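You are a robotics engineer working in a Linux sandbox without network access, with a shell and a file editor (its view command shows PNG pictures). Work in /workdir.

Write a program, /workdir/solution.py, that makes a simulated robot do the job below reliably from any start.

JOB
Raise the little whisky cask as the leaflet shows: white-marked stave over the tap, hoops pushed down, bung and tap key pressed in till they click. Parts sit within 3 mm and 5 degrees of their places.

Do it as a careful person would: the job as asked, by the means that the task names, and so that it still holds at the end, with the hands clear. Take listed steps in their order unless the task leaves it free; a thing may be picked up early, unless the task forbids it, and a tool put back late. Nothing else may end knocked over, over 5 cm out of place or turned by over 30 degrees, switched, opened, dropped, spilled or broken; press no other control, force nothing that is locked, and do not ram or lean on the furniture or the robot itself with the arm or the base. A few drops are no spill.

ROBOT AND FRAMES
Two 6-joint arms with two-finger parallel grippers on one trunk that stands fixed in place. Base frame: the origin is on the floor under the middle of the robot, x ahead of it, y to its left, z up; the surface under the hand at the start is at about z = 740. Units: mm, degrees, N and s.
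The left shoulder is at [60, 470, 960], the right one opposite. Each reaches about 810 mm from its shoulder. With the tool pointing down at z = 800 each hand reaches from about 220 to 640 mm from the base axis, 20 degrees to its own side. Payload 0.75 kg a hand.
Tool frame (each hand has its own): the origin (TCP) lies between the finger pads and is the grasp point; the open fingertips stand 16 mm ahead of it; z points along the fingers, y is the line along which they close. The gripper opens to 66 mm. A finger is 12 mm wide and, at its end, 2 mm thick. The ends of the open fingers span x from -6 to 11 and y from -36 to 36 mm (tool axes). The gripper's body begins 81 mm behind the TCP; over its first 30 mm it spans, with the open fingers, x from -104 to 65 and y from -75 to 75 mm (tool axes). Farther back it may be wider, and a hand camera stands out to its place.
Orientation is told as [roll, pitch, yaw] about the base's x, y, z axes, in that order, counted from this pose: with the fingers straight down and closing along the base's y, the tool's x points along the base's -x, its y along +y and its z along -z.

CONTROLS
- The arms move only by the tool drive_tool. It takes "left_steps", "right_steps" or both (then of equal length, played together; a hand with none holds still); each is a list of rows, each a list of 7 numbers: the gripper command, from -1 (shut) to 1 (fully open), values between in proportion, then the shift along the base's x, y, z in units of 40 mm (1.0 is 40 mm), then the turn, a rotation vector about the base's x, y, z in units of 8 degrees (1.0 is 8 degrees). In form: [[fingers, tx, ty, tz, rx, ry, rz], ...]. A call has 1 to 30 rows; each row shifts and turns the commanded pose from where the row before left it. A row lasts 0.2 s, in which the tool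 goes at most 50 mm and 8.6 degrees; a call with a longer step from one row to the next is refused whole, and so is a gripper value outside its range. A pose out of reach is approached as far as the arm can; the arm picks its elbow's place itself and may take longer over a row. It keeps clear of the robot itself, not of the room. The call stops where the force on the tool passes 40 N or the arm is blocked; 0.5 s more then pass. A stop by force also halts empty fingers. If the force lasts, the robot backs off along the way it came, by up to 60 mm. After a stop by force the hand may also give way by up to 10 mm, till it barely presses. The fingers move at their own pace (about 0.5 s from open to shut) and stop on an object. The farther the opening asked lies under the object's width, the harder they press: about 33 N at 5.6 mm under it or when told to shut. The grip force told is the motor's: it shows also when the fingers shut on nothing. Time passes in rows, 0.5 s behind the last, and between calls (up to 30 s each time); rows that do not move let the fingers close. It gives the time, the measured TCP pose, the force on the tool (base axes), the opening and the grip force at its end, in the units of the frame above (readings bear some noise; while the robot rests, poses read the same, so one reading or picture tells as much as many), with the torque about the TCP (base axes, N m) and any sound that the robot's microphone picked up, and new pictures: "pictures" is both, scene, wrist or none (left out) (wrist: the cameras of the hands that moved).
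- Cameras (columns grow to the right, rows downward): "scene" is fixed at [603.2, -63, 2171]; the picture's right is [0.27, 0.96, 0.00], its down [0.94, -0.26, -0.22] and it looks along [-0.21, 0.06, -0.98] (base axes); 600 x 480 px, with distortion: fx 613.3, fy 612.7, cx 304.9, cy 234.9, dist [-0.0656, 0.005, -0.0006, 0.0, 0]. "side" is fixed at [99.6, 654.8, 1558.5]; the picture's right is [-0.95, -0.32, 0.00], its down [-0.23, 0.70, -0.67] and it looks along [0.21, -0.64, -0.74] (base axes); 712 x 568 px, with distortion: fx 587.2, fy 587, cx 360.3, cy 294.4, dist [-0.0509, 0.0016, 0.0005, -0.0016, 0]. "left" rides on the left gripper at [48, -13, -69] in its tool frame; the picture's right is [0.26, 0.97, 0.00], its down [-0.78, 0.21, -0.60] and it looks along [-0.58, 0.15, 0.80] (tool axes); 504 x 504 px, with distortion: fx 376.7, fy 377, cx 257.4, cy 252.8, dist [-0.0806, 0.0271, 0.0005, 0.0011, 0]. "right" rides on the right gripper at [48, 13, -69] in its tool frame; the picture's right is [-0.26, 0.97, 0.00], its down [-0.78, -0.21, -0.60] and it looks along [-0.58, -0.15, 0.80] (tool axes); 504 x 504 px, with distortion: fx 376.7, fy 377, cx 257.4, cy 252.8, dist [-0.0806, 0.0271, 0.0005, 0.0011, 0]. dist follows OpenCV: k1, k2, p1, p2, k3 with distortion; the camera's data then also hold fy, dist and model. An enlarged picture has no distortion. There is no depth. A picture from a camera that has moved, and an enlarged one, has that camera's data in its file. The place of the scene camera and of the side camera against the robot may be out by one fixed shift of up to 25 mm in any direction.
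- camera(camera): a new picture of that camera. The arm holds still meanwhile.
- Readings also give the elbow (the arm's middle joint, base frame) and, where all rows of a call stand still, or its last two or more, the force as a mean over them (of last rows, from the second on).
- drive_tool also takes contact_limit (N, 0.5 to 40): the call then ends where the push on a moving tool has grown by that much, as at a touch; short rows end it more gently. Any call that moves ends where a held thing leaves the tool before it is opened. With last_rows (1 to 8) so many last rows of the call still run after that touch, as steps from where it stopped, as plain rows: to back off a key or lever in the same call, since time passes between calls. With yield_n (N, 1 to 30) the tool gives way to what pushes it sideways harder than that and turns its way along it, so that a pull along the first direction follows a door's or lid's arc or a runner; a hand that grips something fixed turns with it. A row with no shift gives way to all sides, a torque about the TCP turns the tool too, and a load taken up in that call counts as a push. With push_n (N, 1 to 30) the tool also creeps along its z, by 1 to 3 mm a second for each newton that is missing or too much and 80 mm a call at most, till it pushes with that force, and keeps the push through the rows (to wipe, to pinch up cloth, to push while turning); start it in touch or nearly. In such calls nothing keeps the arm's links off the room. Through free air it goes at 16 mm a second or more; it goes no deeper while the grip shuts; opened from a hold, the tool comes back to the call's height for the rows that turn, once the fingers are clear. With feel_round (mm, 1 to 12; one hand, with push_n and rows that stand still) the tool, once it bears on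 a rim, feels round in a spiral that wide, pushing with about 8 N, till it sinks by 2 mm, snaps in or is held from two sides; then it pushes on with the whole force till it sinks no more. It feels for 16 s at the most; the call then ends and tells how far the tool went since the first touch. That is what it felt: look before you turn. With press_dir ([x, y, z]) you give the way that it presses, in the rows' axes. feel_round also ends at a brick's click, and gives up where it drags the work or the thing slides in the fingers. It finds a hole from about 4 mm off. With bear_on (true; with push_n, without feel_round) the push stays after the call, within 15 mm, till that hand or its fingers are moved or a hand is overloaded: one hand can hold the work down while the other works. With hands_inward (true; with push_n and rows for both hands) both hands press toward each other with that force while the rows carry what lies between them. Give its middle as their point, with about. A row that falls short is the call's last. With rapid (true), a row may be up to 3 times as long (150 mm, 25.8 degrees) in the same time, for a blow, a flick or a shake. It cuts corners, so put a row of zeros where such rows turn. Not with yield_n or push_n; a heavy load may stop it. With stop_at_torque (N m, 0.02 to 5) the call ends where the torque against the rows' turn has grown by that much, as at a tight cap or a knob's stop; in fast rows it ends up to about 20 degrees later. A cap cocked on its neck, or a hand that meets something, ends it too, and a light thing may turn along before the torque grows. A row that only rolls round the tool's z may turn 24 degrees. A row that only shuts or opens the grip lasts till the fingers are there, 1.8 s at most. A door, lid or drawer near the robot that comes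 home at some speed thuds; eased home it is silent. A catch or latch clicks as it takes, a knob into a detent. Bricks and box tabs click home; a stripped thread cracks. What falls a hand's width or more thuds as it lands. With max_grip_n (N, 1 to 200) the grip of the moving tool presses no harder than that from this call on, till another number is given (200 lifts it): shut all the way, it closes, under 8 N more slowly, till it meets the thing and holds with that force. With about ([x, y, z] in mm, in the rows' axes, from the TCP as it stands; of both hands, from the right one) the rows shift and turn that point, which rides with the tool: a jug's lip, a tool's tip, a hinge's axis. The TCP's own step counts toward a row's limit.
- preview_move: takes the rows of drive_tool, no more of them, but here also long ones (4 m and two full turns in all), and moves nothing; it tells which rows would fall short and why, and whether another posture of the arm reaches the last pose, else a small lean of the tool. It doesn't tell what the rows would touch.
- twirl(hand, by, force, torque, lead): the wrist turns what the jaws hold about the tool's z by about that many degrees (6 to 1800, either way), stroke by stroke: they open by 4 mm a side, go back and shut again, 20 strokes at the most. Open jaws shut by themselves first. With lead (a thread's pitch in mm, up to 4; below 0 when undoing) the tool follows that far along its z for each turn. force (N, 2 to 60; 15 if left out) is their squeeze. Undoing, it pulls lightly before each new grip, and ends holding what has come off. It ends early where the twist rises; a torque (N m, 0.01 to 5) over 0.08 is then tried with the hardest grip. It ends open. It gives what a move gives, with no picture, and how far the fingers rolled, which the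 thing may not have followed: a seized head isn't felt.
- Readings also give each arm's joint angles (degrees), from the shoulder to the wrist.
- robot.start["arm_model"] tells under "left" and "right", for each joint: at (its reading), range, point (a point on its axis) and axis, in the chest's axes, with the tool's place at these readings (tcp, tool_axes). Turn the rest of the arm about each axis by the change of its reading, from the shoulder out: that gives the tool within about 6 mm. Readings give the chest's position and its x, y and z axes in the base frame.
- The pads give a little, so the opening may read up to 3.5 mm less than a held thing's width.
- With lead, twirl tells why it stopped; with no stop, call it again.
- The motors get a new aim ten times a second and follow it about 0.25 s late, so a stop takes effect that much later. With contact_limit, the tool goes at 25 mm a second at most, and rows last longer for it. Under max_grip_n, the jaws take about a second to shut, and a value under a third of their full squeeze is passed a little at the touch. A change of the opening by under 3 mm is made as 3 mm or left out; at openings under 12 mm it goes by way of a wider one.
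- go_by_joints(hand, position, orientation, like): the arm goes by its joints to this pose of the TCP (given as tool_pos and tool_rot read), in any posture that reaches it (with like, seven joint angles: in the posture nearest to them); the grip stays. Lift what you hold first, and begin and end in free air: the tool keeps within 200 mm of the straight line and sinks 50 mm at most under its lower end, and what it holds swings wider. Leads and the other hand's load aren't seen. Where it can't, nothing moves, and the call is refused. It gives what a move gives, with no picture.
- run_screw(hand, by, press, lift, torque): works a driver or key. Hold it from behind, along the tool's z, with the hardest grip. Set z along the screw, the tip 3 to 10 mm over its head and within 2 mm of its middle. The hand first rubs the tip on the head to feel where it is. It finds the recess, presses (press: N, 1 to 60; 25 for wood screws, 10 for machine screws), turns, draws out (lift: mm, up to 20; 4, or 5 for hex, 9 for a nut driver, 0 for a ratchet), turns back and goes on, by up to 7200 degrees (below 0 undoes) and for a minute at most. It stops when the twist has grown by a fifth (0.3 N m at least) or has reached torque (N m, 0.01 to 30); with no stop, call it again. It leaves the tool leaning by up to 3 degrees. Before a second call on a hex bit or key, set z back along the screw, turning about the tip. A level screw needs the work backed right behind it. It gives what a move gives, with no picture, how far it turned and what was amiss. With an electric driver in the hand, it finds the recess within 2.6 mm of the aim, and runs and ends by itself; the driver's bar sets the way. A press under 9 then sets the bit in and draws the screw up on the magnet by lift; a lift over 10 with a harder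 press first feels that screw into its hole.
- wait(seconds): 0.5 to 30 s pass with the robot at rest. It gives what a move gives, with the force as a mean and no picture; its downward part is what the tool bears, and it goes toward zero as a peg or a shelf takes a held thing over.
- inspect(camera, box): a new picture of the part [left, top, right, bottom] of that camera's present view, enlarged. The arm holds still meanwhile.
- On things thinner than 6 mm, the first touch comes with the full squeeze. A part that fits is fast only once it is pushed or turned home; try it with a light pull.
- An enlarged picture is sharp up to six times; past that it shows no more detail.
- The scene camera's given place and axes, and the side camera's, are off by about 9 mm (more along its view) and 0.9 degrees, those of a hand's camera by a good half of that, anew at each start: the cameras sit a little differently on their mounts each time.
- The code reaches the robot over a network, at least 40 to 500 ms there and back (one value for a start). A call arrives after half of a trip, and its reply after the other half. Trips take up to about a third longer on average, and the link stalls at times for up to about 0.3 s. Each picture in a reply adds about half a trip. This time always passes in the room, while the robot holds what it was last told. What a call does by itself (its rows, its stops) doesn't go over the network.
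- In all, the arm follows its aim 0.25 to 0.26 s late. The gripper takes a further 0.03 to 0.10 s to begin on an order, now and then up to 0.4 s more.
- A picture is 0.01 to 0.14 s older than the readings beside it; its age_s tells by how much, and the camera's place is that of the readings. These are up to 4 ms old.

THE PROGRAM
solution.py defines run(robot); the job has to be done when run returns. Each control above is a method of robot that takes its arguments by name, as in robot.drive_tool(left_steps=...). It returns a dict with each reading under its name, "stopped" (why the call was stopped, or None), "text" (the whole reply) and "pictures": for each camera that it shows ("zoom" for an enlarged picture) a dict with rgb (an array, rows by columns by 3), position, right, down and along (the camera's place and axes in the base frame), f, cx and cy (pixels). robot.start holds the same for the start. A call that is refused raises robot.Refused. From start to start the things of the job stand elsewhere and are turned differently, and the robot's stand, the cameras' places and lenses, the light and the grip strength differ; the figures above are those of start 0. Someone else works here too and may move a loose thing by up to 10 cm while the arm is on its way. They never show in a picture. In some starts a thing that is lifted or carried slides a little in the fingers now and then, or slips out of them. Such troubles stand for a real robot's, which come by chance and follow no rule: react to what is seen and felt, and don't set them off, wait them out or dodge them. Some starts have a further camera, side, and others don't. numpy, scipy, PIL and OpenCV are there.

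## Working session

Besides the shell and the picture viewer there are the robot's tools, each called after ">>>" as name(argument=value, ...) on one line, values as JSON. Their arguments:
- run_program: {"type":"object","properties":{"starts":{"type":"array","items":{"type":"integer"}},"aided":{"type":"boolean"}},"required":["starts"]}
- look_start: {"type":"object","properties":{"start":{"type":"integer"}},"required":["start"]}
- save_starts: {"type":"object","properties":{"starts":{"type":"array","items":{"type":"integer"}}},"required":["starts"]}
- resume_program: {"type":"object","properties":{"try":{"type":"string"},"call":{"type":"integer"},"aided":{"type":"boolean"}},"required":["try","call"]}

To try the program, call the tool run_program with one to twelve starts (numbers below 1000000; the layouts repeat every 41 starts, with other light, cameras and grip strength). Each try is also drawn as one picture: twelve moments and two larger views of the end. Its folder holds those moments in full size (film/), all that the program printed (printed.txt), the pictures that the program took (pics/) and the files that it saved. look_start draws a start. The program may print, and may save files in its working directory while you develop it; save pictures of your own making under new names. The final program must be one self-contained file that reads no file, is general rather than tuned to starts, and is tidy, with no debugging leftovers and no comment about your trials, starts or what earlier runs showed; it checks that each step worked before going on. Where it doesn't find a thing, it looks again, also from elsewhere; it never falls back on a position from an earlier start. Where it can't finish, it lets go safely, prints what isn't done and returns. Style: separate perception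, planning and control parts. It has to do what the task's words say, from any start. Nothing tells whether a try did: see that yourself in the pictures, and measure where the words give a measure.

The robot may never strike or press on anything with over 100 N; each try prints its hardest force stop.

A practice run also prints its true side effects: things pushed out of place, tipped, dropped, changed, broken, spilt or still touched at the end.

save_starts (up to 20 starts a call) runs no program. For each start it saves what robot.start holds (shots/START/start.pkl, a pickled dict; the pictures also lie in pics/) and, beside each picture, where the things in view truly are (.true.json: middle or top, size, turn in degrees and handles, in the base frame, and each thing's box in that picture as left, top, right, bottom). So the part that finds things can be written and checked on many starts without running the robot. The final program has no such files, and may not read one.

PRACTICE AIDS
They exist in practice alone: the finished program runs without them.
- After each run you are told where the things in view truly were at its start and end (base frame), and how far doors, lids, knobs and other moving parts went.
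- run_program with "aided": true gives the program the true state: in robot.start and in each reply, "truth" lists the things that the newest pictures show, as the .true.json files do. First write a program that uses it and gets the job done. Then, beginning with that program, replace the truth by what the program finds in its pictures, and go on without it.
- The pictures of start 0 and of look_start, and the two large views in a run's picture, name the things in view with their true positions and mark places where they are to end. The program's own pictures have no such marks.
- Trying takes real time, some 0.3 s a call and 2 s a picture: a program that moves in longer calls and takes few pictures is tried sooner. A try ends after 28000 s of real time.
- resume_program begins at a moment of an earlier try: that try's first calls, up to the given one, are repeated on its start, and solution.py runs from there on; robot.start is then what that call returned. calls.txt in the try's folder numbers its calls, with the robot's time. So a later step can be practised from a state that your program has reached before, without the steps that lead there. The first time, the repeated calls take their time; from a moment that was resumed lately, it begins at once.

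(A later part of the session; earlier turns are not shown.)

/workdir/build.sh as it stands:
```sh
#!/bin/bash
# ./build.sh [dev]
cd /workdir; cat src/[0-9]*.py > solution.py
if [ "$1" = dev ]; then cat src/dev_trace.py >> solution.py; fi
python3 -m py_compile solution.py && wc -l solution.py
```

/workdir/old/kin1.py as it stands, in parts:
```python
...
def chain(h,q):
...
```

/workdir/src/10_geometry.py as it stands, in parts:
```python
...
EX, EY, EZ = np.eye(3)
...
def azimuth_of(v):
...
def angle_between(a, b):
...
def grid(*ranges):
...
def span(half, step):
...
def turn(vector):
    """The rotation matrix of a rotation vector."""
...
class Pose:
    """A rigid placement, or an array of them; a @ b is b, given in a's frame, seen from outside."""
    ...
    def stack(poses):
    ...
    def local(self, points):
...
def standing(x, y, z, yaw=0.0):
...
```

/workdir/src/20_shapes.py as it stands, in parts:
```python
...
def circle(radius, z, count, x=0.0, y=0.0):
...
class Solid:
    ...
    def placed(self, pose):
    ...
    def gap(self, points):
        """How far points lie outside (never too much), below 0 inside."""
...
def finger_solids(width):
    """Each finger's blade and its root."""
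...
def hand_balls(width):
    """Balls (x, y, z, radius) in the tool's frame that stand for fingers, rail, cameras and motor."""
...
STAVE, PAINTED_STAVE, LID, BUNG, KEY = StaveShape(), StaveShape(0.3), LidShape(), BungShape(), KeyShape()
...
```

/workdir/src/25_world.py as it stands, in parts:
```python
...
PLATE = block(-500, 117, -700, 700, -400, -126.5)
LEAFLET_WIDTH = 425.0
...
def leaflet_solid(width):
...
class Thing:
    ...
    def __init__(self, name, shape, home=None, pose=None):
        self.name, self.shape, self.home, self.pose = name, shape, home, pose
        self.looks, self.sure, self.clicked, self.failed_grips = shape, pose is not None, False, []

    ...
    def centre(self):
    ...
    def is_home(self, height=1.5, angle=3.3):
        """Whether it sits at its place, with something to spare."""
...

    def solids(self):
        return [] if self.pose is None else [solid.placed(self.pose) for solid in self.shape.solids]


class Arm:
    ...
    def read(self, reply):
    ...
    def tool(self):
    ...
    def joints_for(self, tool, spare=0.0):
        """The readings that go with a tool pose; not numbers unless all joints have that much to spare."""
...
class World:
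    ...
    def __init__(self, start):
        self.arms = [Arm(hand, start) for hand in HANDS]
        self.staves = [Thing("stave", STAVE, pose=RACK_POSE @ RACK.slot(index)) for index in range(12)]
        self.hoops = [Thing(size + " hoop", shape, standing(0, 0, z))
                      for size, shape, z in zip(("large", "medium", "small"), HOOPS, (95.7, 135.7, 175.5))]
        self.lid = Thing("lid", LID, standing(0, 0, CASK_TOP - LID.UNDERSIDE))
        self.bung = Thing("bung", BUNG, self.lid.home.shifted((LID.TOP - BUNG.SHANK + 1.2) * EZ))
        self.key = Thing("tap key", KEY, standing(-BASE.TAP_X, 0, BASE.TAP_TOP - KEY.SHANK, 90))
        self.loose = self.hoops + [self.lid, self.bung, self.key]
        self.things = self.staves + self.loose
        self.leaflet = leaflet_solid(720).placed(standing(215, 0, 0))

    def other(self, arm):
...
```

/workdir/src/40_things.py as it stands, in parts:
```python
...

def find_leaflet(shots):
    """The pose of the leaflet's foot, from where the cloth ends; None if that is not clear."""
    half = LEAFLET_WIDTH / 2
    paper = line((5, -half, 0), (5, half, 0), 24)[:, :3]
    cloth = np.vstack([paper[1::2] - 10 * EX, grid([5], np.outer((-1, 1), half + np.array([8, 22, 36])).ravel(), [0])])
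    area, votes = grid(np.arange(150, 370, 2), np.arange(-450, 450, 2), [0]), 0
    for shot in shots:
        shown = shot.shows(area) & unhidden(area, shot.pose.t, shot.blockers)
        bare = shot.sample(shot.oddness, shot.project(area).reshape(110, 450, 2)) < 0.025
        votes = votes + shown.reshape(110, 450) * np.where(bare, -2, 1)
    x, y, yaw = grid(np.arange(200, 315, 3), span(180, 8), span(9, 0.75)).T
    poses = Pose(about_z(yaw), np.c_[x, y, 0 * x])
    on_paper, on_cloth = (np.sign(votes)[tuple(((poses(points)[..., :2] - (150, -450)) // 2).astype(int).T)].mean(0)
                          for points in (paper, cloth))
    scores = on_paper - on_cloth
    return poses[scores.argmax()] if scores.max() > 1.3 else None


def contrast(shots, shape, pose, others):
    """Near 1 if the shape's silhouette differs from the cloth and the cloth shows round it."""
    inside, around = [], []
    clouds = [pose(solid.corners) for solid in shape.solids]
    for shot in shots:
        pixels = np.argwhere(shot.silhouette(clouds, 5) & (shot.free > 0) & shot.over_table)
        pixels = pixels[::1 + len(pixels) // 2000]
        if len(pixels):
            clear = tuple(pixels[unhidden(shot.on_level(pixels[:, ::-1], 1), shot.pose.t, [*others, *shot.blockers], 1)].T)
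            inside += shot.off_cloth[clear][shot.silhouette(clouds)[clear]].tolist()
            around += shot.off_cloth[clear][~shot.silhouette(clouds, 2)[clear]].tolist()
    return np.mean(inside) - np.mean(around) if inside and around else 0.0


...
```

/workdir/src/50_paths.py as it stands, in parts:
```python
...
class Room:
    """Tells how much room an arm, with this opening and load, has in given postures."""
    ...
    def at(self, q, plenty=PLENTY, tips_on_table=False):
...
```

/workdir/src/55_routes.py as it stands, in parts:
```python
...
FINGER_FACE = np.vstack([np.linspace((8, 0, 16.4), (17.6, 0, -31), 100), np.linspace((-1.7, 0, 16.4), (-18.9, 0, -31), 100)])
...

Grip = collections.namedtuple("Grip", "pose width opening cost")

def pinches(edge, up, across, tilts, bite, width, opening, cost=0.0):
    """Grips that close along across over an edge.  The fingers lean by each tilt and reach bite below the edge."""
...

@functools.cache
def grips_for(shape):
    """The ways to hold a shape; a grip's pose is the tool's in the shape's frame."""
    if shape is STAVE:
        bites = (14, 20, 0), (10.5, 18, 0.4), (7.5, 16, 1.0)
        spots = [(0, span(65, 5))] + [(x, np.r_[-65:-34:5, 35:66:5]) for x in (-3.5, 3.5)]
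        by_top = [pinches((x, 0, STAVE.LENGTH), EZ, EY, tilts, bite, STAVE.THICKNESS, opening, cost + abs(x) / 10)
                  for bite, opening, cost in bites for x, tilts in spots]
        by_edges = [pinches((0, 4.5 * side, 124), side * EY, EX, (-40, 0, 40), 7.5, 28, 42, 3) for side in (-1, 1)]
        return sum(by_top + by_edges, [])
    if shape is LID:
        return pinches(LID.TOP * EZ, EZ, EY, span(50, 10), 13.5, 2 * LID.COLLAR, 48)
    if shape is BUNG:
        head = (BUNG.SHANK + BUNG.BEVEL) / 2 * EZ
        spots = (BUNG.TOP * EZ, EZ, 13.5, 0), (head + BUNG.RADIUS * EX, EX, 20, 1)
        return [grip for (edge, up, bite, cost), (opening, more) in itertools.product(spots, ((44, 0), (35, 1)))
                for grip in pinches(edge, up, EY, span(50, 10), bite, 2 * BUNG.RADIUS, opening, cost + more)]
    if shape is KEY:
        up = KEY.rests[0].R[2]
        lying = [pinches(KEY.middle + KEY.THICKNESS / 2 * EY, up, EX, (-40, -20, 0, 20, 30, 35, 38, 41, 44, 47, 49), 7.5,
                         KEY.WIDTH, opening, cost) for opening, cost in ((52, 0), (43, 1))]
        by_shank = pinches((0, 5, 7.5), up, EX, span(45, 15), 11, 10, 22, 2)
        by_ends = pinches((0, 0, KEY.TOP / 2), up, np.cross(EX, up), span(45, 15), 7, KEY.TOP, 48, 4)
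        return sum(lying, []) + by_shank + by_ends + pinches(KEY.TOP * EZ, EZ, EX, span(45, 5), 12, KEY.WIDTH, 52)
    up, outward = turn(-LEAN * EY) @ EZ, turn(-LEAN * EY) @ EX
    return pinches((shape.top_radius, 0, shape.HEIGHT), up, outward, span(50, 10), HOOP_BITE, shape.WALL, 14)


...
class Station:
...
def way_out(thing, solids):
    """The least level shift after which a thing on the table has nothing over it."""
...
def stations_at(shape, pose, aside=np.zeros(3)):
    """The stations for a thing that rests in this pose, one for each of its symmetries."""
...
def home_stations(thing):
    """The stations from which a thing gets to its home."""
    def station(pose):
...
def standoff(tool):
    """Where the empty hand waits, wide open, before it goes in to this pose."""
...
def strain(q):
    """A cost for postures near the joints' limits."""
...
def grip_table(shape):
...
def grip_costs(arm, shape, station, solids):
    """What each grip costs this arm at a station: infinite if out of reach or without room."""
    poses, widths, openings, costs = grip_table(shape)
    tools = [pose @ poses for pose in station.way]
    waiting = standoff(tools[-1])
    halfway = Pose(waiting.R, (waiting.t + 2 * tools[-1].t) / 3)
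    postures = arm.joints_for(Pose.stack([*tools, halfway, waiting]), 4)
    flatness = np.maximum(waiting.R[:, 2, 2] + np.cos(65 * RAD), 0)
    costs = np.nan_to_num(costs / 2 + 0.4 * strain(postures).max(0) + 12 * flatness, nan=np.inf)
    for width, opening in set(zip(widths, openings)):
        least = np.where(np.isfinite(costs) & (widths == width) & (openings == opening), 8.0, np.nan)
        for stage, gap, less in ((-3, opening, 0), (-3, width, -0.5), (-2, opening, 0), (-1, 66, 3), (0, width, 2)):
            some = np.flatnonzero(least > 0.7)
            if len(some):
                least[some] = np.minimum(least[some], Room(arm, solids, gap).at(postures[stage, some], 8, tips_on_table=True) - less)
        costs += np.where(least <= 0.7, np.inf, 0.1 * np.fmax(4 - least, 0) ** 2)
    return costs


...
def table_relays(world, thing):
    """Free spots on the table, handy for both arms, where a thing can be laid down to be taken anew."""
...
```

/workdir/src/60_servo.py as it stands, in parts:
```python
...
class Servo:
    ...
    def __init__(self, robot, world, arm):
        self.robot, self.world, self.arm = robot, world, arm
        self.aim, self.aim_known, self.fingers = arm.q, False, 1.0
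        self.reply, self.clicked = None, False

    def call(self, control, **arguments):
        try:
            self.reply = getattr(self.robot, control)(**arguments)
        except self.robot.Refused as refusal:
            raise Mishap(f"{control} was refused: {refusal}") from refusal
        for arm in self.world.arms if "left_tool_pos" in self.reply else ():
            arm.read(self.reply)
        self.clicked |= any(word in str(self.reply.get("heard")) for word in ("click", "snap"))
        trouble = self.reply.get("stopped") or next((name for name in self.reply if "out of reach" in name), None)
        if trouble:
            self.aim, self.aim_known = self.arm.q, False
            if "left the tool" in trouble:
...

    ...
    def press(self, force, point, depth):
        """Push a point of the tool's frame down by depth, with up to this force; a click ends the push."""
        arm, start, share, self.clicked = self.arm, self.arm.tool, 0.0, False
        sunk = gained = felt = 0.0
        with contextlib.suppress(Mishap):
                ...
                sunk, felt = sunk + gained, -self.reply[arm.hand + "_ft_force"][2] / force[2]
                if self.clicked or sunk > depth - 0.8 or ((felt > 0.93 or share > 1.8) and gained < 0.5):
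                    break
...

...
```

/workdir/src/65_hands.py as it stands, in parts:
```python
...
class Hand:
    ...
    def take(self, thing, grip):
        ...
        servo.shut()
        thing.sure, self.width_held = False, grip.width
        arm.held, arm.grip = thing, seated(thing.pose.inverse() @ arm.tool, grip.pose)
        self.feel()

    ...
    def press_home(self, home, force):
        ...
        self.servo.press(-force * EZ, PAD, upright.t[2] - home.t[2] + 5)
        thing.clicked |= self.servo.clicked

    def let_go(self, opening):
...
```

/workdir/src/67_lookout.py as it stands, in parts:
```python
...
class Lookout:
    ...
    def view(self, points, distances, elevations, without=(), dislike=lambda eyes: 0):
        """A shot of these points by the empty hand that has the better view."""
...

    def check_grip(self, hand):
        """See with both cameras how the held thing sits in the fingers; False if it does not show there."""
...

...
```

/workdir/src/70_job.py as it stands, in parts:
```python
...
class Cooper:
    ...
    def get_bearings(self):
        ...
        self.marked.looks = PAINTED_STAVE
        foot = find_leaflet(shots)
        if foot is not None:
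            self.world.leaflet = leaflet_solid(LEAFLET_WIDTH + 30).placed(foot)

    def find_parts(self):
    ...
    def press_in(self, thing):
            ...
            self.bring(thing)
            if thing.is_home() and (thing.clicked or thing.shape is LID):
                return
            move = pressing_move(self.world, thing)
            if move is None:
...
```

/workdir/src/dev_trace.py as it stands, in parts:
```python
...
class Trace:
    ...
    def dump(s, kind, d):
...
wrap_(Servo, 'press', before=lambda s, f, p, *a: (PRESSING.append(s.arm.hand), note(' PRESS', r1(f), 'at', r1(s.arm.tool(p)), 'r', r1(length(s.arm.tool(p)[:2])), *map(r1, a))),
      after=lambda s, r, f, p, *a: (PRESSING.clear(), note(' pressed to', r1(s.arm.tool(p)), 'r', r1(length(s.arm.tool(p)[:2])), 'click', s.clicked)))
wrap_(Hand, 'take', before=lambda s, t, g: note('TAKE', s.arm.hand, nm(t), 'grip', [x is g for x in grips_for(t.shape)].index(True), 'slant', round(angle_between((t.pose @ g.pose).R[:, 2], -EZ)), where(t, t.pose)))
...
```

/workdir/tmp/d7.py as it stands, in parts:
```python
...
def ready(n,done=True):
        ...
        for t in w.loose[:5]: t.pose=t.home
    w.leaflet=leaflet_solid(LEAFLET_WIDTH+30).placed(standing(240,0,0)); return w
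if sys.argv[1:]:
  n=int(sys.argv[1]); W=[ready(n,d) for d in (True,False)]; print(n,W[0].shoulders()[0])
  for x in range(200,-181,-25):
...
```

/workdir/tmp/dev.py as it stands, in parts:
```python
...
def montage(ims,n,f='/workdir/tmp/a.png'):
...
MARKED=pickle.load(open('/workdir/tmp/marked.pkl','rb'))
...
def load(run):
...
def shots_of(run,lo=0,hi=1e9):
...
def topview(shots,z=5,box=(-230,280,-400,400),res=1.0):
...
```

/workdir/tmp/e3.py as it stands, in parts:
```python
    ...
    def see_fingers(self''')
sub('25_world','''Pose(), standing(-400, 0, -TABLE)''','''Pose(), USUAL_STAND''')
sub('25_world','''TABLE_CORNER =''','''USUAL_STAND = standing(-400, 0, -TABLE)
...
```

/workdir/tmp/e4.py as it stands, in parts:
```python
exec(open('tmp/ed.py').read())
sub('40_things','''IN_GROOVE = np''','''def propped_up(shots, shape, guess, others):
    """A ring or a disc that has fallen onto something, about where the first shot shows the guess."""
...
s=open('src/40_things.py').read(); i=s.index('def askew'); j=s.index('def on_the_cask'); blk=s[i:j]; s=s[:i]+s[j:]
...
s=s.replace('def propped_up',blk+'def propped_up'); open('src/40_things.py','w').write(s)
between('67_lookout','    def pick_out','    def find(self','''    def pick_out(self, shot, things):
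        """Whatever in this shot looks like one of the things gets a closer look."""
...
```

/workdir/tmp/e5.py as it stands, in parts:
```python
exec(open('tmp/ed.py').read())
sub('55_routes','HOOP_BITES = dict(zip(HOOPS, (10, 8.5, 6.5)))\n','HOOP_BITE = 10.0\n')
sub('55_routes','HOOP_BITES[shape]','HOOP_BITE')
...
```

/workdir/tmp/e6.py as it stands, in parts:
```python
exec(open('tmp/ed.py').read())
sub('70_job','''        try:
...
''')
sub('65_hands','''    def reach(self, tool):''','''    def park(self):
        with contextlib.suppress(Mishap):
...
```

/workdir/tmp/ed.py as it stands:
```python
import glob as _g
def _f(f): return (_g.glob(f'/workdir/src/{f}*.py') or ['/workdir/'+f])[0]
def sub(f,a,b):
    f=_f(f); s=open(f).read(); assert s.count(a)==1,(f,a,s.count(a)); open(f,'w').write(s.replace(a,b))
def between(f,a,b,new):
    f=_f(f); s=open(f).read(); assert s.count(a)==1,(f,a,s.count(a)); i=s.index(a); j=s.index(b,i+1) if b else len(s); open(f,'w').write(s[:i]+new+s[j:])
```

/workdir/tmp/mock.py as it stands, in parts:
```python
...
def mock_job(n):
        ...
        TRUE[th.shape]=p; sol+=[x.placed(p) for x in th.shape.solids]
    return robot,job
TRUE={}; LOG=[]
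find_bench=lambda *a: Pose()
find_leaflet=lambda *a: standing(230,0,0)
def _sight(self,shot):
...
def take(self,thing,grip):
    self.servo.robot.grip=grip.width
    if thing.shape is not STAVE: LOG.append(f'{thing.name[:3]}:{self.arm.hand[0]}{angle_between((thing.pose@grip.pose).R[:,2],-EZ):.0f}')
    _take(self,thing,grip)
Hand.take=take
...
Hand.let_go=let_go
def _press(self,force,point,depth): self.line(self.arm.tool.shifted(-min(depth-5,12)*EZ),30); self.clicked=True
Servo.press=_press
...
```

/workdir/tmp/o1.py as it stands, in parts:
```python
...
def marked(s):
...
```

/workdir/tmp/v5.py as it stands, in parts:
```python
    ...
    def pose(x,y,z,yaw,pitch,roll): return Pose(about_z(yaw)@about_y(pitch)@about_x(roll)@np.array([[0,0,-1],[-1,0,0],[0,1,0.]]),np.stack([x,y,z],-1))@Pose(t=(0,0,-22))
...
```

```bash
cd /workdir && cat > tmp/e1.py <<'E'
exec(open('tmp/ed.py').read())
sub('25_world','''    def solids(self):
        """The hand and the limbs''','''    def plate_gap(self, q):
        """How far the hand keeps from the plate that the arms stand on, as the robot itself reckons it."""
        balls = hand_balls(30)[hand_balls(30)[:, 3] > 0]
        return (PLATE.gap(self.chain.tool(q)(balls[:, :3]) - self.chain.shoulder * (1, 0, 1)) - balls[:, 3]).min(-1)

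    def solids(self):
        """The hand and the limbs''')
sub('55_routes','''    costs = np.nan_to_num(costs / 2 + 0.4 * strain(postures).max(0) + 12 * flatness, nan=np.inf)
''','''    cramp = np.maximum(6 - arm.plate_gap(postures[-3]), 0) ** 2
    costs = np.nan_to_num(costs / 2 + 0.4 * strain(postures).max(0) + 12 * flatness + 0.06 * cramp, nan=np.inf)
    costs[(roughs > 0) & (station.pose.t[2] > 30)] = np.inf
''')
sub('55_routes','poses, widths, openings, costs = grip_table','poses, widths, openings, costs, roughs = grip_table')
sub('55_routes','''Grip = collections.namedtuple("Grip", "pose width opening cost")''','''# A rough grip catches a thing by its corners, which only does for moving it about on the table.
Grip = collections.namedtuple("Grip", "pose width opening cost rough", defaults=[False])''')
sub('55_routes','''        return sum(lying, []) + by_shank + by_ends + pinches(KEY.TOP * EZ, EZ, EX, span(45, 5), 12, KEY.WIDTH, 52)''',
'''        standing_up = pinches(KEY.TOP * EZ, EZ, EX, span(45, 5), 12, KEY.WIDTH, 52)
        aslant = [grip._replace(rough=True) for yaw in np.r_[15:76:15, 105:166:15]
                  for grip in pinches((0, 0, 26), up, turn(yaw * up) @ EX, span(45, 15), 5, 30, 54, 8)]
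        return sum(lying, []) + by_shank + by_ends + standing_up + aslant''')
sub('65_hands','thing.sure, self.width_held = False, grip.width','thing.sure, self.width_held = False, arm.width if grip.rough else grip.width')
# clicks
sub('60_servo','''        self.aim, self.aim_known, self.fingers = arm.q, False, 1.0
        self.reply, self.clicked = None, False
''','''        self.aim, self.aim_known, self.fingers, self.reply = arm.q, False, 1.0, None
''')
sub('60_servo','        self.clicked |= any(','        self.world.clicked |= any(')
sub('60_servo','''        arm, start, share, self.clicked = self.arm, self.arm.tool, 0.0, False
        sunk = gained = felt = 0.0''','''        arm, start = self.arm, self.arm.tool
        share = sunk = gained = felt = 0.0''')
sub('60_servo','if self.clicked or sunk','if self.world.clicked or sunk')
sub('65_hands','''        thing.clicked |= self.servo.clicked
''','')
sub('25_world','self.looks, self.sure, self.clicked, self.failed_grips = shape, pose is not None, False, []','self.looks, self.sure, self.failed_grips = shape, pose is not None, []')
sub('25_world','''        self.leaflet = leaflet_solid(720).placed(standing(215, 0, 0))
''','''        self.leaflet = leaflet_solid(720).placed(standing(195, 0, 0))
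        self.clicked = False
''')
sub('70_job','''            if thing.is_home() and (thing.clicked or thing.shape is LID):
                return
''','''            if thing.is_home() and (self.world.clicked or thing.shape is LID):
                self.world.clicked = False
                return
''')
sub('40_things','area, votes = grid(np.arange(150, 370, 2), np.arange(-450, 450, 2), [0]), 0','area, votes = grid(np.arange(110, 370, 2), np.arange(-450, 450, 2), [0]), 0')
sub('40_things','reshape(110, 450, 2)','reshape(-1, 450, 2)')
sub('40_things','shown.reshape(110, 450)','shown.reshape(-1, 450)')
sub('40_things','np.arange(200, 315, 3)','np.arange(161, 315, 3)')
sub('40_things','- (150, -450))','- (110, -450))')
E
python3 tmp/e1.py; sed -i "s/'click', s.clicked/'click', s.world.clicked/" src/dev_trace.py; sed -i 's/; self.clicked=True/; self.world.clicked=self.arm.held in (self.world.bung,self.world.key)/' tmp/mock.py
cat > tmp/d8.py <<'E'
exec(open('/workdir/tmp/dev.py').read())
for run in ('021_start17','023_start17','024_start58','024_start45','024_start53','024_start51'):
    n=[int(l.split()[0]) for l in open(f'/workdir/runs/{run}/log.txt') if 'LEAFLET' in l]
    try: S=[s for s in shots_of(run,6,n[0]) if s.d['ok']]
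    except Exception as e: print(run,e); continue
    p=find_leaflet(S); print(run,len(S),p and (p.t,azimuth_of(p.R[:,0])))
E
timeout 200 python3 tmp/d8.py; grep -h LEAFLET runs/02[0-4]*/log.txt | awk '{print $4}' | tr -d '[,' | sort -n | tr '\n' ' '
```

```text
021_start17 8 (array([191., -24.,   0.]), -3.0000000000000004)
023_start17 9 (array([191., -16.,   0.]), -3.7499999999999996)
024_start58 9 (array([194., -24.,   0.]), -2.2500000000000004)
024_start45 10 (array([242., -64.,   0.]), -6.75)
024_start53 10 (array([248., -16.,   0.]), 1.5000000000000002)
024_start51 7 (array([257.,  -8.,   0.]), -1.5000000000000002)
None None None None None None None 200.0 200.0 200.0 206.0 221.0 221.0 221.0 221.0 230.0 230.0 242.0 242.0 242.0 245.0 245.0 245.0 248.0 248.0 248.0 248.0 248.0 248.0 248.0 251.0 251.0 251.0 251.0 257.0 257.0 257.0 257.0 257.0 260.0 260.0 263.0 263.0 263.0 263.0 266.0 266.0 266.0 269.0 269.0 272.0 272.0 272.0 275.0 275.0 275.0 275.0 278.0 281.0 281.0 
```

```bash
cd /workdir && R=$(grep -l "LEAFLET None\|LEAFLET .20[06]" runs/02[0-4]*/log.txt | cut -d/ -f2 | sed "s/.*/'&',/" | tr -d '\n'); sed -i "s/^for run in .*/for run in ($R):/" tmp/d8.py; timeout 200 python3 tmp/d8.py; sed -i 's/for d in (True,False)/for d in (True,)/; s/standing(240,0,0)/standing(int(sys.argv[2]),-20,0)/' tmp/d7.py; (timeout 500 python3 tmp/d7.py 17 192 > tmp/d7a.out &  timeout 500 python3 tmp/d7.py 9 240 > tmp/d7b.out; wait); paste tmp/d7a.out tmp/d7b.out
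```

```text
020_start9 7 None
021_start17 8 (array([191., -24.,   0.]), -3.0000000000000004)
021_start19 7 (array([191.,  -8.,   0.]), 1.5000000000000002)
021_start9 7 None
022_start23 5 None
022_start25 8 None
023_start17 9 (array([191., -16.,   0.]), -3.7499999999999996)
023_start38 9 (array([206., 136.,   0.]), -0.7500000000000001)
023_start39 8 (array([185., 144.,   0.]), -9.0)
024_start50 8 None
024_start58 9 (array([194., -24.,   0.]), -2.2500000000000004)
17 [-290.   425.9  220. ]	9 [-340.   475.9  220. ]
  200                 ..... | 	  200 ....26............... | 
  175                 ..... | 	  175 ....16............... | 
  150 ..................... | 	  150 .....6............... | 
  125  ...   .............. | 	  125  ...   .............. | 
  100  .       ............ | 	  100  .       ............ | 
   75           ........... | 	   75           ........... | 
   50           ....... ... | 	   50           ....... ... | 
   25            .....   .. | 	   25            .....   .. | 
    0            .....   .. | 	    0            .....   .. | 
  -25            .....   .. | 	  -25            .....   .. | 
  -50 .         ......   .. | 	  -50 .         ......   .. | 
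  -75 .         ......   .. | 	  -75 .         ......   .. | 
 -100 ..       ............ | 	 -100 ..       ............ | 
 -125 ...3   3............. | 	 -125 ....   .............. | 
 -150 ..1222221............ | 	 -150 .....1............... | 
 -175                       | 	 -175 ..................... | 
```

```bash
cd /workdir && cat > tmp/d9.py <<'E'
exec(open('/workdir/tmp/dev.py').read())
import inspect
src=open('/workdir/src/40_things.py').read(); src=src[src.index('def find_leaflet'):src.index('def contrast')].replace('return poses[scores.argmax()] if scores.max() > 1.3 else None','i=scores.argmax(); return poses[i],on_paper[i],on_cloth[i]'); exec(src)
ims=[]
for run in ('024_start50','022_start23','022_start25','023_start39'):
    n=[int(l.split()[0]) for l in open(f'/workdir/runs/{run}/log.txt') if 'LEAFLET' in l]
    S=[s for s in shots_of(run,6,n[0]) if s.d['ok']]
    p,a,b=find_leaflet(S); print(run,len(S),p.t,azimuth_of(p.R[:,0]),a,b)
    ims.append(topview(S,0,(100,400,-400,400),1.25))
montage(ims,2)
E
timeout 300 python3 tmp/d9.py
```

```text
024_start50 8 [ 245. -104.    0.] -9.0 0.9166666666666666 -0.2222222222222222
022_start23 5 [236. -32.   0.] 9.0 0.6666666666666666 -0.4444444444444444
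022_start25 8 [218. -96.   0.] -8.25 0.9583333333333334 -0.16666666666666666
023_start39 8 [185. 144.   0.] -9.0 1.0 -0.5
```

View /workdir/tmp/a.png

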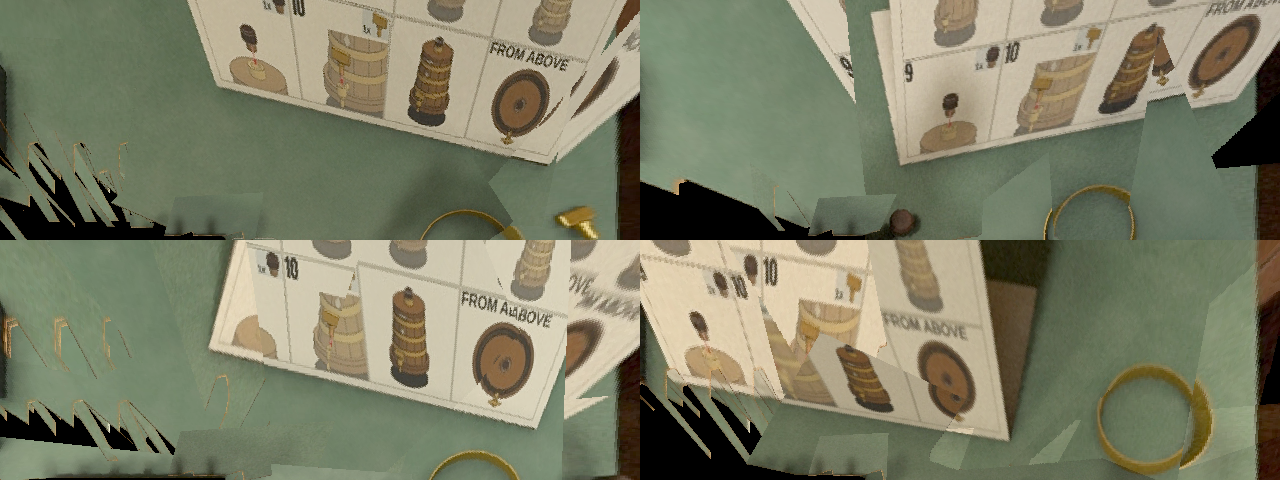

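```bash
cd /workdir && cat > tmp/e1.py <<'E'
exec(open('tmp/ed.py').read())
sub('40_things','np.arange(110, 370, 2)','np.arange(70, 410, 2)')
sub('40_things','- (110, -450))','- (70, -450))')
sub('40_things','span(9, 0.75)','span(20, 1.25)')
sub('67_lookout','''    def check_grip(self''','''    def measure_leaflet(self, shots):
        """See where the leaflet stands; till that is known, the arms keep off the whole back of the table."""
        foot = find_leaflet(shots)
        if foot is None:
            with contextlib.suppress(Mishap):
                foot = find_leaflet([self.view(grid([170], (y - 80, y + 80), [5]), (350, 420), (55, 70)) for y in (-200, -40, 120)] + shots)
        if foot is not None:
            self.world.leaflet = leaflet_solid(LEAFLET_WIDTH + 30).placed(foot)

    def check_grip(self''')
sub('70_job','''        foot = find_leaflet(shots)
        if foot is not None:
            self.world.leaflet = leaflet_solid(LEAFLET_WIDTH + 30).placed(foot)
''','''        self.lookout.measure_leaflet(shots)
''')
E
python3 tmp/e1.py; cat > tmp/d8.py <<'E'
exec(open('/workdir/tmp/dev.py').read())
seen=set()
for run in sorted(glob.glob('/workdir/runs/02[0-4]_start*'))[::-1]:
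    s=int(run.split('start')[1])%41
    if s%2!=int(sys.argv[1]): continue
    try:
        n=[int(l.split()[0]) for l in open(run+'/log.txt') if 'LEAFLET' in l]
        S=[x for x in shots_of(os.path.basename(run),6,n[0]) if x.d['ok']]
    except Exception as e: continue
    t=time.time(); p=find_leaflet(S); print(s,p and f'{p.t[0]:.0f},{p.t[1]:.0f},{azimuth_of(p.R[:,0]):.0f}')
print(99,time.time()-t)
E
(timeout 550 python3 tmp/d8.py 0 & timeout 550 python3 tmp/d8.py 1; wait) | sort -n | tr '\n' '|'
```

```text
0 251,56,5|1 278,16,0|2 257,-56,7|3 272,24,-1|3 272,32,-2|4 242,-64,-6|4 242,-64,-6|5 248,104,7|5 248,120,6|6 263,-8,-1|6 263,-8,-1|7 275,-64,-2|7 275,-64,-2|8 218,88,-5|8 221,88,-4|9 239,-88,-12|9 239,-88,-12|9 239,-88,-12|10 257,-8,-1|10 257,-8,-1|11 248,64,0|11 248,72,-1|12 248,-8,1|12 248,-8,1|12 248,-8,1|13 269,40,2|14 260,24,1|15 245,0,-4|15 245,0,-4|16 248,104,6|17 191,-16,-4|17 194,-24,-2|17 194,-24,-2|18 260,32,-2|19 191,-8,1|20 230,-88,0|21 242,-88,-6|22 281,112,1|23 230,-120,10|23 242,-112,14|24 266,72,-1|24 269,72,-2|25 209,-72,-12|26 245,128,6|27 263,-64,2|28 248,-56,1|29 251,-40,-6|30 275,32,2|31 266,-8,1|32 275,-80,-1|32 275,-80,-1|33 257,-40,0|34 221,-64,0|34 221,-64,0|35 257,64,-2|36 260,-16,4|37 281,32,-1|38 209,136,0|39 185,144,-10|40 272,104,0|99 0.6057593822479248|99 0.6170239448547363|
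```

>>> save_starts(starts=[40])

```text
shots/40: start.pkl, pics/000_scene.true.json, pics/000_right.true.json, pics/000_left.true.json, pics/000_side.true.json
```

```bash
cd /workdir; sed -n '/^if __name__/,$p' tmp/mock.py; cat > tmp/d10.py <<'E'
exec(open('/workdir/tmp/dev.py').read())
import re
REAL={}
for run in sorted(glob.glob('/workdir/runs/0[12]*_start*'))[::-1]:
    s=int(run.split('start')[1].split('_')[0])%41
    if s in REAL or not os.path.exists(run+'/log.txt'): continue
    L=open(run+'/log.txt').read().split('\n'); n=[int(l.split()[0]) for l in L if 'before raising the staves' in l]; m=[int(l.split()[0]) for l in L if 'LEAFLET' in l]
    if not n or not m: continue
    S=shots_of(os.path.basename(run),6,n[0]+6); p=find_leaflet([x for x in S if x.d['ok'] and x.n<=m[0]])
    REAL[s]=([t[1] for t in S[-1].d['things'][12:]],(p.R,p.t))
pickle.dump(REAL,open('/workdir/tmp/real.pkl','wb')); print(len(REAL),sorted(set(range(41))-set(REAL)),[s for s in REAL if None in REAL[s][0]])
MARKED[40]=np.array([411.,180.]); pickle.dump(MARKED,open('/workdir/tmp/marked.pkl','wb'))
E
timeout 500 python3 tmp/d10.py
```

```text
if __name__=='__main__':
    import faulthandler,traceback; faulthandler.dump_traceback_later(560,exit=True)
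    skip='-s' in sys.argv
    for n in [int(a) for a in sys.argv[1:] if a!='-s']:
        t=time.time(); robot,job=mock_job(n); LOG.clear()
        try:
            for name,step in job.to_do:
                if skip and 'staves' in name:
                    for k,st in enumerate(job.world.staves): st.home=st.pose=stave_seat(k); st.sure=False
                else: step()
                LOG.append(f'[{robot.t:.0f}/{time.time()-t:.0f}]')
        except Mishap as e: print('MISHAP',e,[f.name for f in traceback.extract_tb(e.__traceback__)][1:])
        print(n,'sim',round(robot.t),'cpu',round(time.time()-t),*LOG,flush=True)
41 [] []
```

```bash
cd /workdir && python3 - <<'E'
s=open('tmp/mock.py').read()
s=s.replace("    return robot,job\nTRUE=","""    TRUE['leaflet']=standing(230,0,0)
    if '-r' in sys.argv:
        ps,lf=pickle.load(open('/workdir/tmp/real.pkl','rb'))[n%41]; TRUE['leaflet']=Pose(*lf)
        for th,p in zip(w.loose,ps): TRUE[th.shape]=Pose(*p)
    return robot,job
TRUE=""").replace("find_leaflet=lambda *a: standing(230,0,0)","find_leaflet=lambda *a: TRUE['leaflet']").replace("if a!='-s']","if a[0]!='-']").replace("dump_traceback_later(560","dump_traceback_later(3000")
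s=s.replace("""-EZ):.0f}')
    _take""","""-EZ):.0f}'+'R'*grip.rough)
    else: LOG.append('s')
    g=self.arm.plate_gap(self.arm.joints_for(thing.pose@grip.pose))
    if g<2: LOG.append(f'!gap{g:.0f}')
    _take""")
s=s.replace("*LOG,flush","'staves',LOG.count('s'),*[x for x in LOG if '-v' in sys.argv or x[0] not in '[p' and x!='s'],flush")
open('tmp/mock.py','w').write(s)
E
(timeout 2800 python3 tmp/mock.py -r $(seq 0 2 40) > tmp/m0.out 2>&1 & timeout 2800 python3 tmp/mock.py -r 17 $(seq 1 2 15) $(seq 19 2 39) > tmp/m1.out 2>&1; wait); cat tmp/m0.out tmp/m1.out | cut -c1-200
```

```text
Still running in the background as job /tmp/bash_jobs.1000/7199784bd39c (pid 10621).
```

```bash
cd /workdir && cat tmp/m0.out tmp/m1.out | sed 's/ sim [0-9]* cpu [0-9]* staves//; s/lar:/L/g; s/med:/M/g; s/sma:/S/g; s/bun:/b/g; s/tap:/k/g; s/lid:/d/g' | sort -n | cut -c1-130
```

```text
0 14 Lr11 Mr11 Sl11 dl20 br20 br20 kr38 kl15
MISHAP the tap key is out of reach ['press_in', 'bring']
1 14 Lr11 Mr11 Sl11 dl20 br20 br20 kr0 kr38 kl15
2 14 Lr11 Mr11 Sl11 dl20 br20 br20 kr0 kr38 kl15
3 14 Lr11 Mr11 Sl11 dl20 br20 br20 kr0 kr38 kl15
4 14 Lr11 Mr11 Sl11 dl20 br20 br20 kr38 kl15
5 14 Lr11 Mr11 Sl11 dl20 br20 br20 kr38 kl15
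6 14 Lr11 Mr21 Sl11 dl30 br20 br20 kr0 kr38 kl15
7 14 Lr11 Mr11 Sl11 dl20 br20 br20 kr38 kl15
8 14 Lr11 Mr11 Sl11 dl20 br20 br20 kr38 kl15
9 14 Lr11 Mr11 Sl11 dl20 br20 br20 kr0 kr38 kl15
10 14 Lr11 Mr11 Sl11 dl20 br20 br20 kr0 kr38 kl15
11 14 Lr11 Mr11 Sl11 dl20 br20 br20 kr38 kl15
12 14 Lr11 Mr11 Sl11 dl20 br20 br20 kr38 kl15
13 14 Lr11 Mr11 Sl11 dl20 br20 br20 kr38 kl15
14 14 Lr11 Mr11 Sl11 dl20 bl20 bl20 kr38 kl15
15 14 Lr11 Mr11 Sl11 dl20 br20 br20 kr47 kl15
16 14 Lr11 Mr21 Sl11 dl20 br20 br20 kr38 kl15
17 14 Lr11 Mr11 Sl11 dl20 br20 br20
18 14 Lr11 Mr11 Sl11 dl20 br20 br20 kr38 kl15
19 14 Lr11 Mr11 Sl11 dl20 br20 br20 kr38 kl15
20 14 Lr11 Mr11 Sl11 dl20 br20 br20 kr38 kl15
21 14 Lr11 Mr11 Sl11 dl20 br20 br20 kr38 kl15
22 14 Lr11 Mr11 Sl11 dl20 br20 br20 kr38 kl15
23 14 Lr11 Mr11 Sl11 dl20 bl20 bl20 kr0 kr38 kl15
24 14 Lr11 Mr11 Sl11 dl20 br20 br20 kr38 kl15
25 14 Lr11 Mr11 Sl11 dl20 br20 br20 kr0 kr38 kl15
26 14 Lr11 Mr11 Sl11 dl20 br40 br20 kr0 kr38 kl15
27 14 Lr11 Mr11 Sl11 dl20 br20 br20 kr0 kr38 kl15
28 14 Lr11 Mr11 Sl11 dl20 br20 br20 kr0 kr38 kl15
29 14 Lr11 Mr11 Sl11 dl20 br20 br20 kl35 kl15
30 14 Lr11 Ml30 Sl11 dl20 br20 br20 kr38 kl15
31 14 Lr11 Mr11 Sl11 dl20 br20 br20 kr38 kl15
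32 14 Lr11 Mr11 Sl11 dl20 bl30 br20 kr0 kr38 kl15
33 14 Lr11 Ml30 Sl11 dl20 br20 br20 kr0 kr38 kl15
34 14 Lr11 Mr11 Sl11 dl20 br20 br20 kr0 kr38 kl15
35 14 Lr11 Mr11 Sl11 dl20 br20 br20 kr38 kl15
36 14 Lr11 Mr11 Sl11 dl20 br20 br20 kr0 kr38 kl15
37 14 Lr11 Mr11 Sl11 dl20 br20 br20 kr0 kr38 kl15
38 14 Lr11 Mr11 Sl11 dl20 br20 br20 kr0 kr38 kl15
39 14 Lr11 Mr11 Sl11 dl20 br20 br20 kr0 kr38 kl15
40 14 Lr11 Ml30 Sl11 dl20 br20 br20 kr0 kr38 kl15
```

```bash
cd /workdir && cat > tmp/d6.py <<'E'
A=sys_argv=__import__('sys').argv[1:]; del __import__('sys').argv[1:]
exec(open('/workdir/tmp/d7.py').read()); sys.argv.append('-r')
w=ready(17); w.leaflet=leaflet_solid(LEAFLET_WIDTH+30).placed(TRUE['leaflet']); k=w.key; k.pose=TRUE[KEY]; sol=w.solids([k])
print(k.pose.t,azimuth_of(k.pose.R[:,0]),way_out(k,sol))
for a in w.arms:
    print(a.hand,'start',[np.flatnonzero(np.isfinite(grip_costs(a,KEY,st,sol))) for st in stations_at(KEY,k.pose)])
    print(a.hand,'goal',[np.flatnonzero(np.isfinite(grip_costs(a,KEY,st,sol))) for st in home_stations(k)])
print([r[0].pose.t.round() for r in table_relays(w,k)[::12]])
E
timeout 300 python3 tmp/d6.py; grep -c "TAKE.*stave" runs/024*/log.txt | cut -d: -f2 | tr '\n' ' '
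```

```text
13 12 12 12 13 14 13 14 15 12 12 12 Traceback (most recent call last):
  File "/workdir/tmp/d6.py", line 3, in <module>
    w=ready(17); w.leaflet=leaflet_solid(LEAFLET_WIDTH+30).placed(TRUE['leaflet']); k=w.key; k.pose=TRUE[KEY]; sol=w.solids([k])
  File "<string>", line 7, in ready
IndexError: list index out of range
```

```bash
cd /workdir && sed -i "s/sys.argv.append('-r')/sys.argv+=['-r','200']/" tmp/d6.py; timeout 300 python3 tmp/d6.py
```

```text
[127.6  -48.99  12.48] -149.54249920740455 [0. 0. 0.]
left start [array([], dtype=int64), array([], dtype=int64)]
left goal [array([14, 16, 18, 20, 21, 36, 38, 40, 42, 43, 72, 73, 74, 75, 76, 77, 78, 79, 80, 81, 82, 83, 84, 86]), array([ 95,  97,  98,  99, 100, 101, 102, 103, 104, 105, 106, 107, 108, 109])]
right start [array([], dtype=int64), array([], dtype=int64)]
right goal [array([14, 16, 18, 20, 21, 36, 38, 40, 42, 43, 72, 73, 74, 75, 76, 77, 78, 79, 80, 81, 82, 83, 84, 86]), array([ 95,  97,  98,  99, 100, 101, 102, 103, 104, 105, 106, 107, 108, 109])]
[array([-119., -186.,   12.]), array([-119., -114.,   12.]), array([-119.,  -42.,   12.]), array([-119.,   78.,   12.]), array([ -47., -122.,   12.]), array([ 57., -98.,  12.]), array([121., -34.,  12.])]
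```

```bash
cd /workdir && cat >> tmp/d6.py <<'E'
st=stations_at(KEY,k.pose)[0]; poses,widths,openings,costs,roughs=grip_table(KEY)
for arm in w.arms:
    tools=[p@poses for p in st.way]; waiting=standoff(tools[-1]); halfway=Pose(waiting.R,(waiting.t+2*tools[-1].t)/3)
    P=arm.joints_for(Pose.stack([*tools,halfway,waiting]),4); ok=np.flatnonzero(np.isfinite(P).all((0,2))); res=[]
    for g in ok:
        r=[Room(arm,sol,gap).at(P[s,g],30,True)[0]-less for s,gap,less in ((-3,openings[g],0),(-2,openings[g],0),(-1,66,3),(0,widths[g],2))]
        lf=Room(arm,[w.leaflet],openings[g]).at(P[-3,g],30,True)[0]
        c,rad=arm.balls(P[-3,g],openings[g]); G=np.array([s.gap(c)-rad for s in sol]); i,j=np.unravel_index(G.argmin(),G.shape)
        res.append((round(min(r),1),g,np.round(r,1),sol[i].centre.round(),j,len(c),round(angle_between(tools[-1].R[g][:,2],-EZ))))
    res.sort(key=lambda x:-x[0]); print(arm.hand,len(ok)); [print(*x) for x in res[:7]]
E
timeout 300 python3 tmp/d6.py | tail -16
```

```text
left 64
-12.7 209 [-12.7 -10.5  -1.7   3.4] [ 0.  0. 31.] 145 162 45
-13.3 208 [-13.3 -11.   -2.4   2.3] [ 0.  0. 31.] 77 162 45
-15.9 211 [-15.9  -7.7  -6.1  -6.1] [ 0.  0. 31.] 145 162 30
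-16.6 210 [-16.6  -9.4  -7.8  -8.5] [69. 19. 67.] 77 162 30
-18.7 213 [-18.7 -16.9 -15.9 -16.2] [ 69. -19.  67.] 145 162 15
-19.2 212 [-19.2 -18.8 -17.8 -17.8] [ 69. -19.  67.] 77 162 15
-21.8 222 [-21.8 -17.1 -16.4 -16.1] [ 0.  0. 31.] 78 162 45
right 29
-2.2 234 [-2.2  1.5  2.7  8.5] [ 0.  0. 31.] 78 162 45
-3.0 235 [-3.   0.5  3.   7.9] [ 0.  0. 31.] 144 162 45
-7.8 232 [-7.8 -4.6  2.6  8.8] [ 69. -19.  67.] 78 162 30
-9.9 233 [-9.9 -4.9  1.5  5.6] [ 69. -19.  67.] 144 162 30
-14.7 220 [-14.7 -12.4  -3.1  -0.8] [ 0.  0. 31.] 78 162 45
-15.1 221 [-15.1 -11.9  -3.5  -1.6] [ 0.  0. 31.] 144 162 45
-16.7 218 [-16.7 -10.1  -9.1  -9.4] [ 0.  0. 31.] 78 162 30
```

```bash
cd /workdir && cat > tmp/e1.py <<'E'
exec(open('tmp/ed.py').read())
between('55_routes','        aslant = [grip','        return sum(lying','''        spots = [((0, 5, 7), yaw, 11, 10, 28) for yaw in (-35, -18, 18, 35)]
        spots += [((x, 3, 31), 90 + yaw, 7.5, 16, 32) for x in (-14.5, 14.5) for yaw in (-35, -18, 0, 18, 35)]
        aslant = [grip._replace(rough=True) for spot, yaw, *sizes in spots
                  for grip in pinches(spot, up, turn(yaw * up) @ EX, span(60, 15), *sizes, 8)]
''')
E
python3 tmp/e1.py; grep -n -A8 "standing_up = " src/55_routes.py | cut -c1-100; timeout 300 python3 tmp/d6.py | tail -8;  (timeout 500 python3 tmp/d7.py 17 192 > tmp/d7a.out &  timeout 500 python3 tmp/d7.py 9 240 > tmp/d7b.out; wait); paste tmp/d7a.out tmp/d7b.out | grep '[ .][1-6][ .1-6]'
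```

```text
47:        standing_up = pinches(KEY.TOP * EZ, EZ, EX, span(45, 5), 12, KEY.WIDTH, 52)
48-        spots = [((0, 5, 7), yaw, 11, 10, 28) for yaw in (-35, -18, 18, 35)]
49-        spots += [((x, 3, 31), 90 + yaw, 7.5, 16, 32) for x in (-14.5, 14.5) for yaw in (-35, -18
50-        aslant = [grip._replace(rough=True) for spot, yaw, *sizes in spots
51-                  for grip in pinches(spot, up, turn(yaw * up) @ EX, span(60, 15), *sizes, 8)]
52-        return sum(lying, []) + by_shank + by_ends + standing_up + aslant
53-    up, outward = turn(-LEAN * EY) @ EZ, turn(-LEAN * EY) @ EX
54-    return pinches((shape.top_radius, 0, shape.HEIGHT), up, outward, span(50, 10), HOOP_BITE, sha
55-
right 65
7.8 112 [ 7.8 15.5 13.4 22.6] [ 69. -19.  67.] 146 162 45
7.8 113 [ 7.8 17.6 11.9 22.5] [ 69. -19.  67.] 80 162 45
7.8 114 [ 7.8 13.7  9.2 10.2] [ 69. -19.  67.] 146 162 30
7.8 115 [ 7.8 14.3 10.2 13.7] [ 69. -19.  67.] 80 162 30
7.8 132 [ 7.8 21.7 17.1 28. ] [341. -30. 165.] 5 162 30
7.8 133 [ 7.8 20.8 18.2 27.8] [341. -30. 165.] 4 162 30
3.5 130 [ 3.5 10.  19.9 23.8] [341. -30. 165.] 5 162 45
17 [-290.   425.9  220. ]	9 [-340.   475.9  220. ]
  200                 ..... | 	  200 ....251.............. | 
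  175                 ..... | 	  175 .....4............... | 
  150 ..................... | 	  150 .....4............... | 
  125  ...   .............. | 	  125  ...   .............. | 
   25            .....   .. | 	   25            .....   .. | 
 -125 ...2   2............. | 	 -125 ....   .............. | 
 -150 ..122222............. | 	 -150 ..................... | 
```

```bash
cd /workdir && cat > tmp/d11.py <<'E'
exec(open('/workdir/tmp/dev.py').read())
G=grips_for(KEY); out=[]
pts=np.vstack([KEY.solids[2].corners.mean(0)+grid(span(18.6,1.86),[-3.3,3.3],span(8.25,1.65)),circle(7.3,18,16)[:,:3],circle(4.9,0,16)[:,:3],circle(4.9,8,16)[:,:3],circle(4.9,14,16)[:,:3]])
for i,g in enumerate(G):
    out.append(round(min(s.gap(g.pose.local(pts)).min() for s in finger_solids(g.opening))))
print('lying',out[0:44:2]); print('shank',out[44:58:2],'ends',out[58:72:2])
for k in range(110,len(G),18): print(k,out[k:k+18:2])
E
timeout 100 python3 tmp/d11.py
```

```text
lying [7, 7, 7, 7, 7, 7, 7, 7, 7, 7, 7, 3, 3, 3, 3, 3, 3, 3, 3, 3, 3, 3]
shank [3, 4, 4, 4, 5, 5, 4] ends [4, 4, 4, 4, 4, 4, 4]
110 [-2, -1, -1, 0, 0, 1, 0, 0, -1]
128 [-1, 0, 2, 3, 3, 3, 3, 2, 0]
146 [-1, 0, 2, 3, 3, 3, 3, 2, 0]
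164 [-2, -1, -1, 0, 0, 1, 0, 0, -1]
182 [-3, -2, -2, -3, -3, -3, -3, -3, -5]
200 [-2, -1, -2, -2, -2, -2, -3, -3, -6]
218 [-2, 1, 2, 2, 1, 0, -3, -4, -5]
236 [1, 3, 4, 4, 5, 4, 1, -4, -5]
254 [-1, 0, 1, 1, 1, 2, 1, 0, 0]
272 [0, 1, 2, 2, 1, 1, 0, 0, -2]
290 [-5, 0, 4, 5, 5, 4, 4, 3, -2]
308 [-4, -4, -1, 1, 2, 2, 2, -1, -2]
326 [-3, -3, -2, -2, -2, -2, -2, -2, -3]
344 [-4, -3, -3, -2, -3, -3, -3, -3, -5]
```

```bash
cd /workdir && cat > tmp/e1.py <<'E'
exec(open('tmp/ed.py').read())
between('55_routes','        spots = [((0, 5, 7), yaw','        return sum(lying','''        spots = [((0, 5, 6), yaw, 11, 10, 33) for yaw in (-35, -18, 18, 35)]
        spots += [((16 * side, 3, 31), 90 - side * yaw, 7.5, 16, 35) for side in (-1, 1) for yaw in (0, 18, 35)]
        aslant = [grip._replace(rough=True) for spot, yaw, *sizes in spots
                  for grip in pinches(spot, up, turn(yaw * up) @ EX, span(60, 15), *sizes, 8) if fits_round(KEY, grip)]
''')
sub('55_routes','''@functools.cache
def grips_for''','''def fits_round(shape, grip):
    """Whether the open fingers of a grip keep clear of the shape."""
    faces = grip.pose(np.vstack([FINGER_FACE + side * grip.opening / 2 * EY for side in (-1, 1)]))
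    return min(solid.gap(faces).min() for solid in shape.solids) > 1.5


@functools.cache
def grips_for''')
E
python3 tmp/e1.py; timeout 100 python3 tmp/d11.py | tail -8; timeout 300 python3 tmp/d6.py | tail -8 | head -4;  (timeout 500 python3 tmp/d7.py 17 192 > tmp/d7a.out &  timeout 500 python3 tmp/mock.py -r -s 17 ; wait); cat tmp/d7a.out | grep '[.][1-6]'
```

```text
shank [3, 4, 4, 4, 5, 5, 4] ends [4, 4, 4, 4, 4, 4, 4]
110 [-1, 0, 0, 0, 0, -1, 3, 3, 4]
128 [3, 3, 2, -1, 3, 3, 4, 3, 3]
146 [2, 0, 0, 0, 0, -3, 3, 3, 3]
164 [1, 4, 5, 5, 6, 5, 2, 1, 2]
182 [2, 2, 2, 2, 2, 4, 3, 3, 2]
200 [5, 6, 6, 5, 4, 4, 2, 2, 2]
218 [2, 2, 2]
right 29
8.0 110 [ 8.  16.1 14.2 23.4] [ 69. -19.  67.] 146 162 45
8.0 121 [ 8.  20.4 17.9 28. ] [341. -30. 165.] 5 162 30
3.1 119 [ 3.1  9.6 19.4 23.4] [341. -30. 165.] 5 162 45
17 sim 927 cpu 45 staves 0 lar:r11 med:r11 sma:l11 lid:l20 bun:r20 bun:r20 tap:r45R tap:r0 tap:r38 tap:l15
 -125 ...5   2............. | 
 -150 ..122222............. | 
```

```bash
cd /workdir && ./build.sh dev && timeout 20 python3 -c "import ast;ast.parse(open('solution.py').read())"
```

```text
2706 solution.py
```

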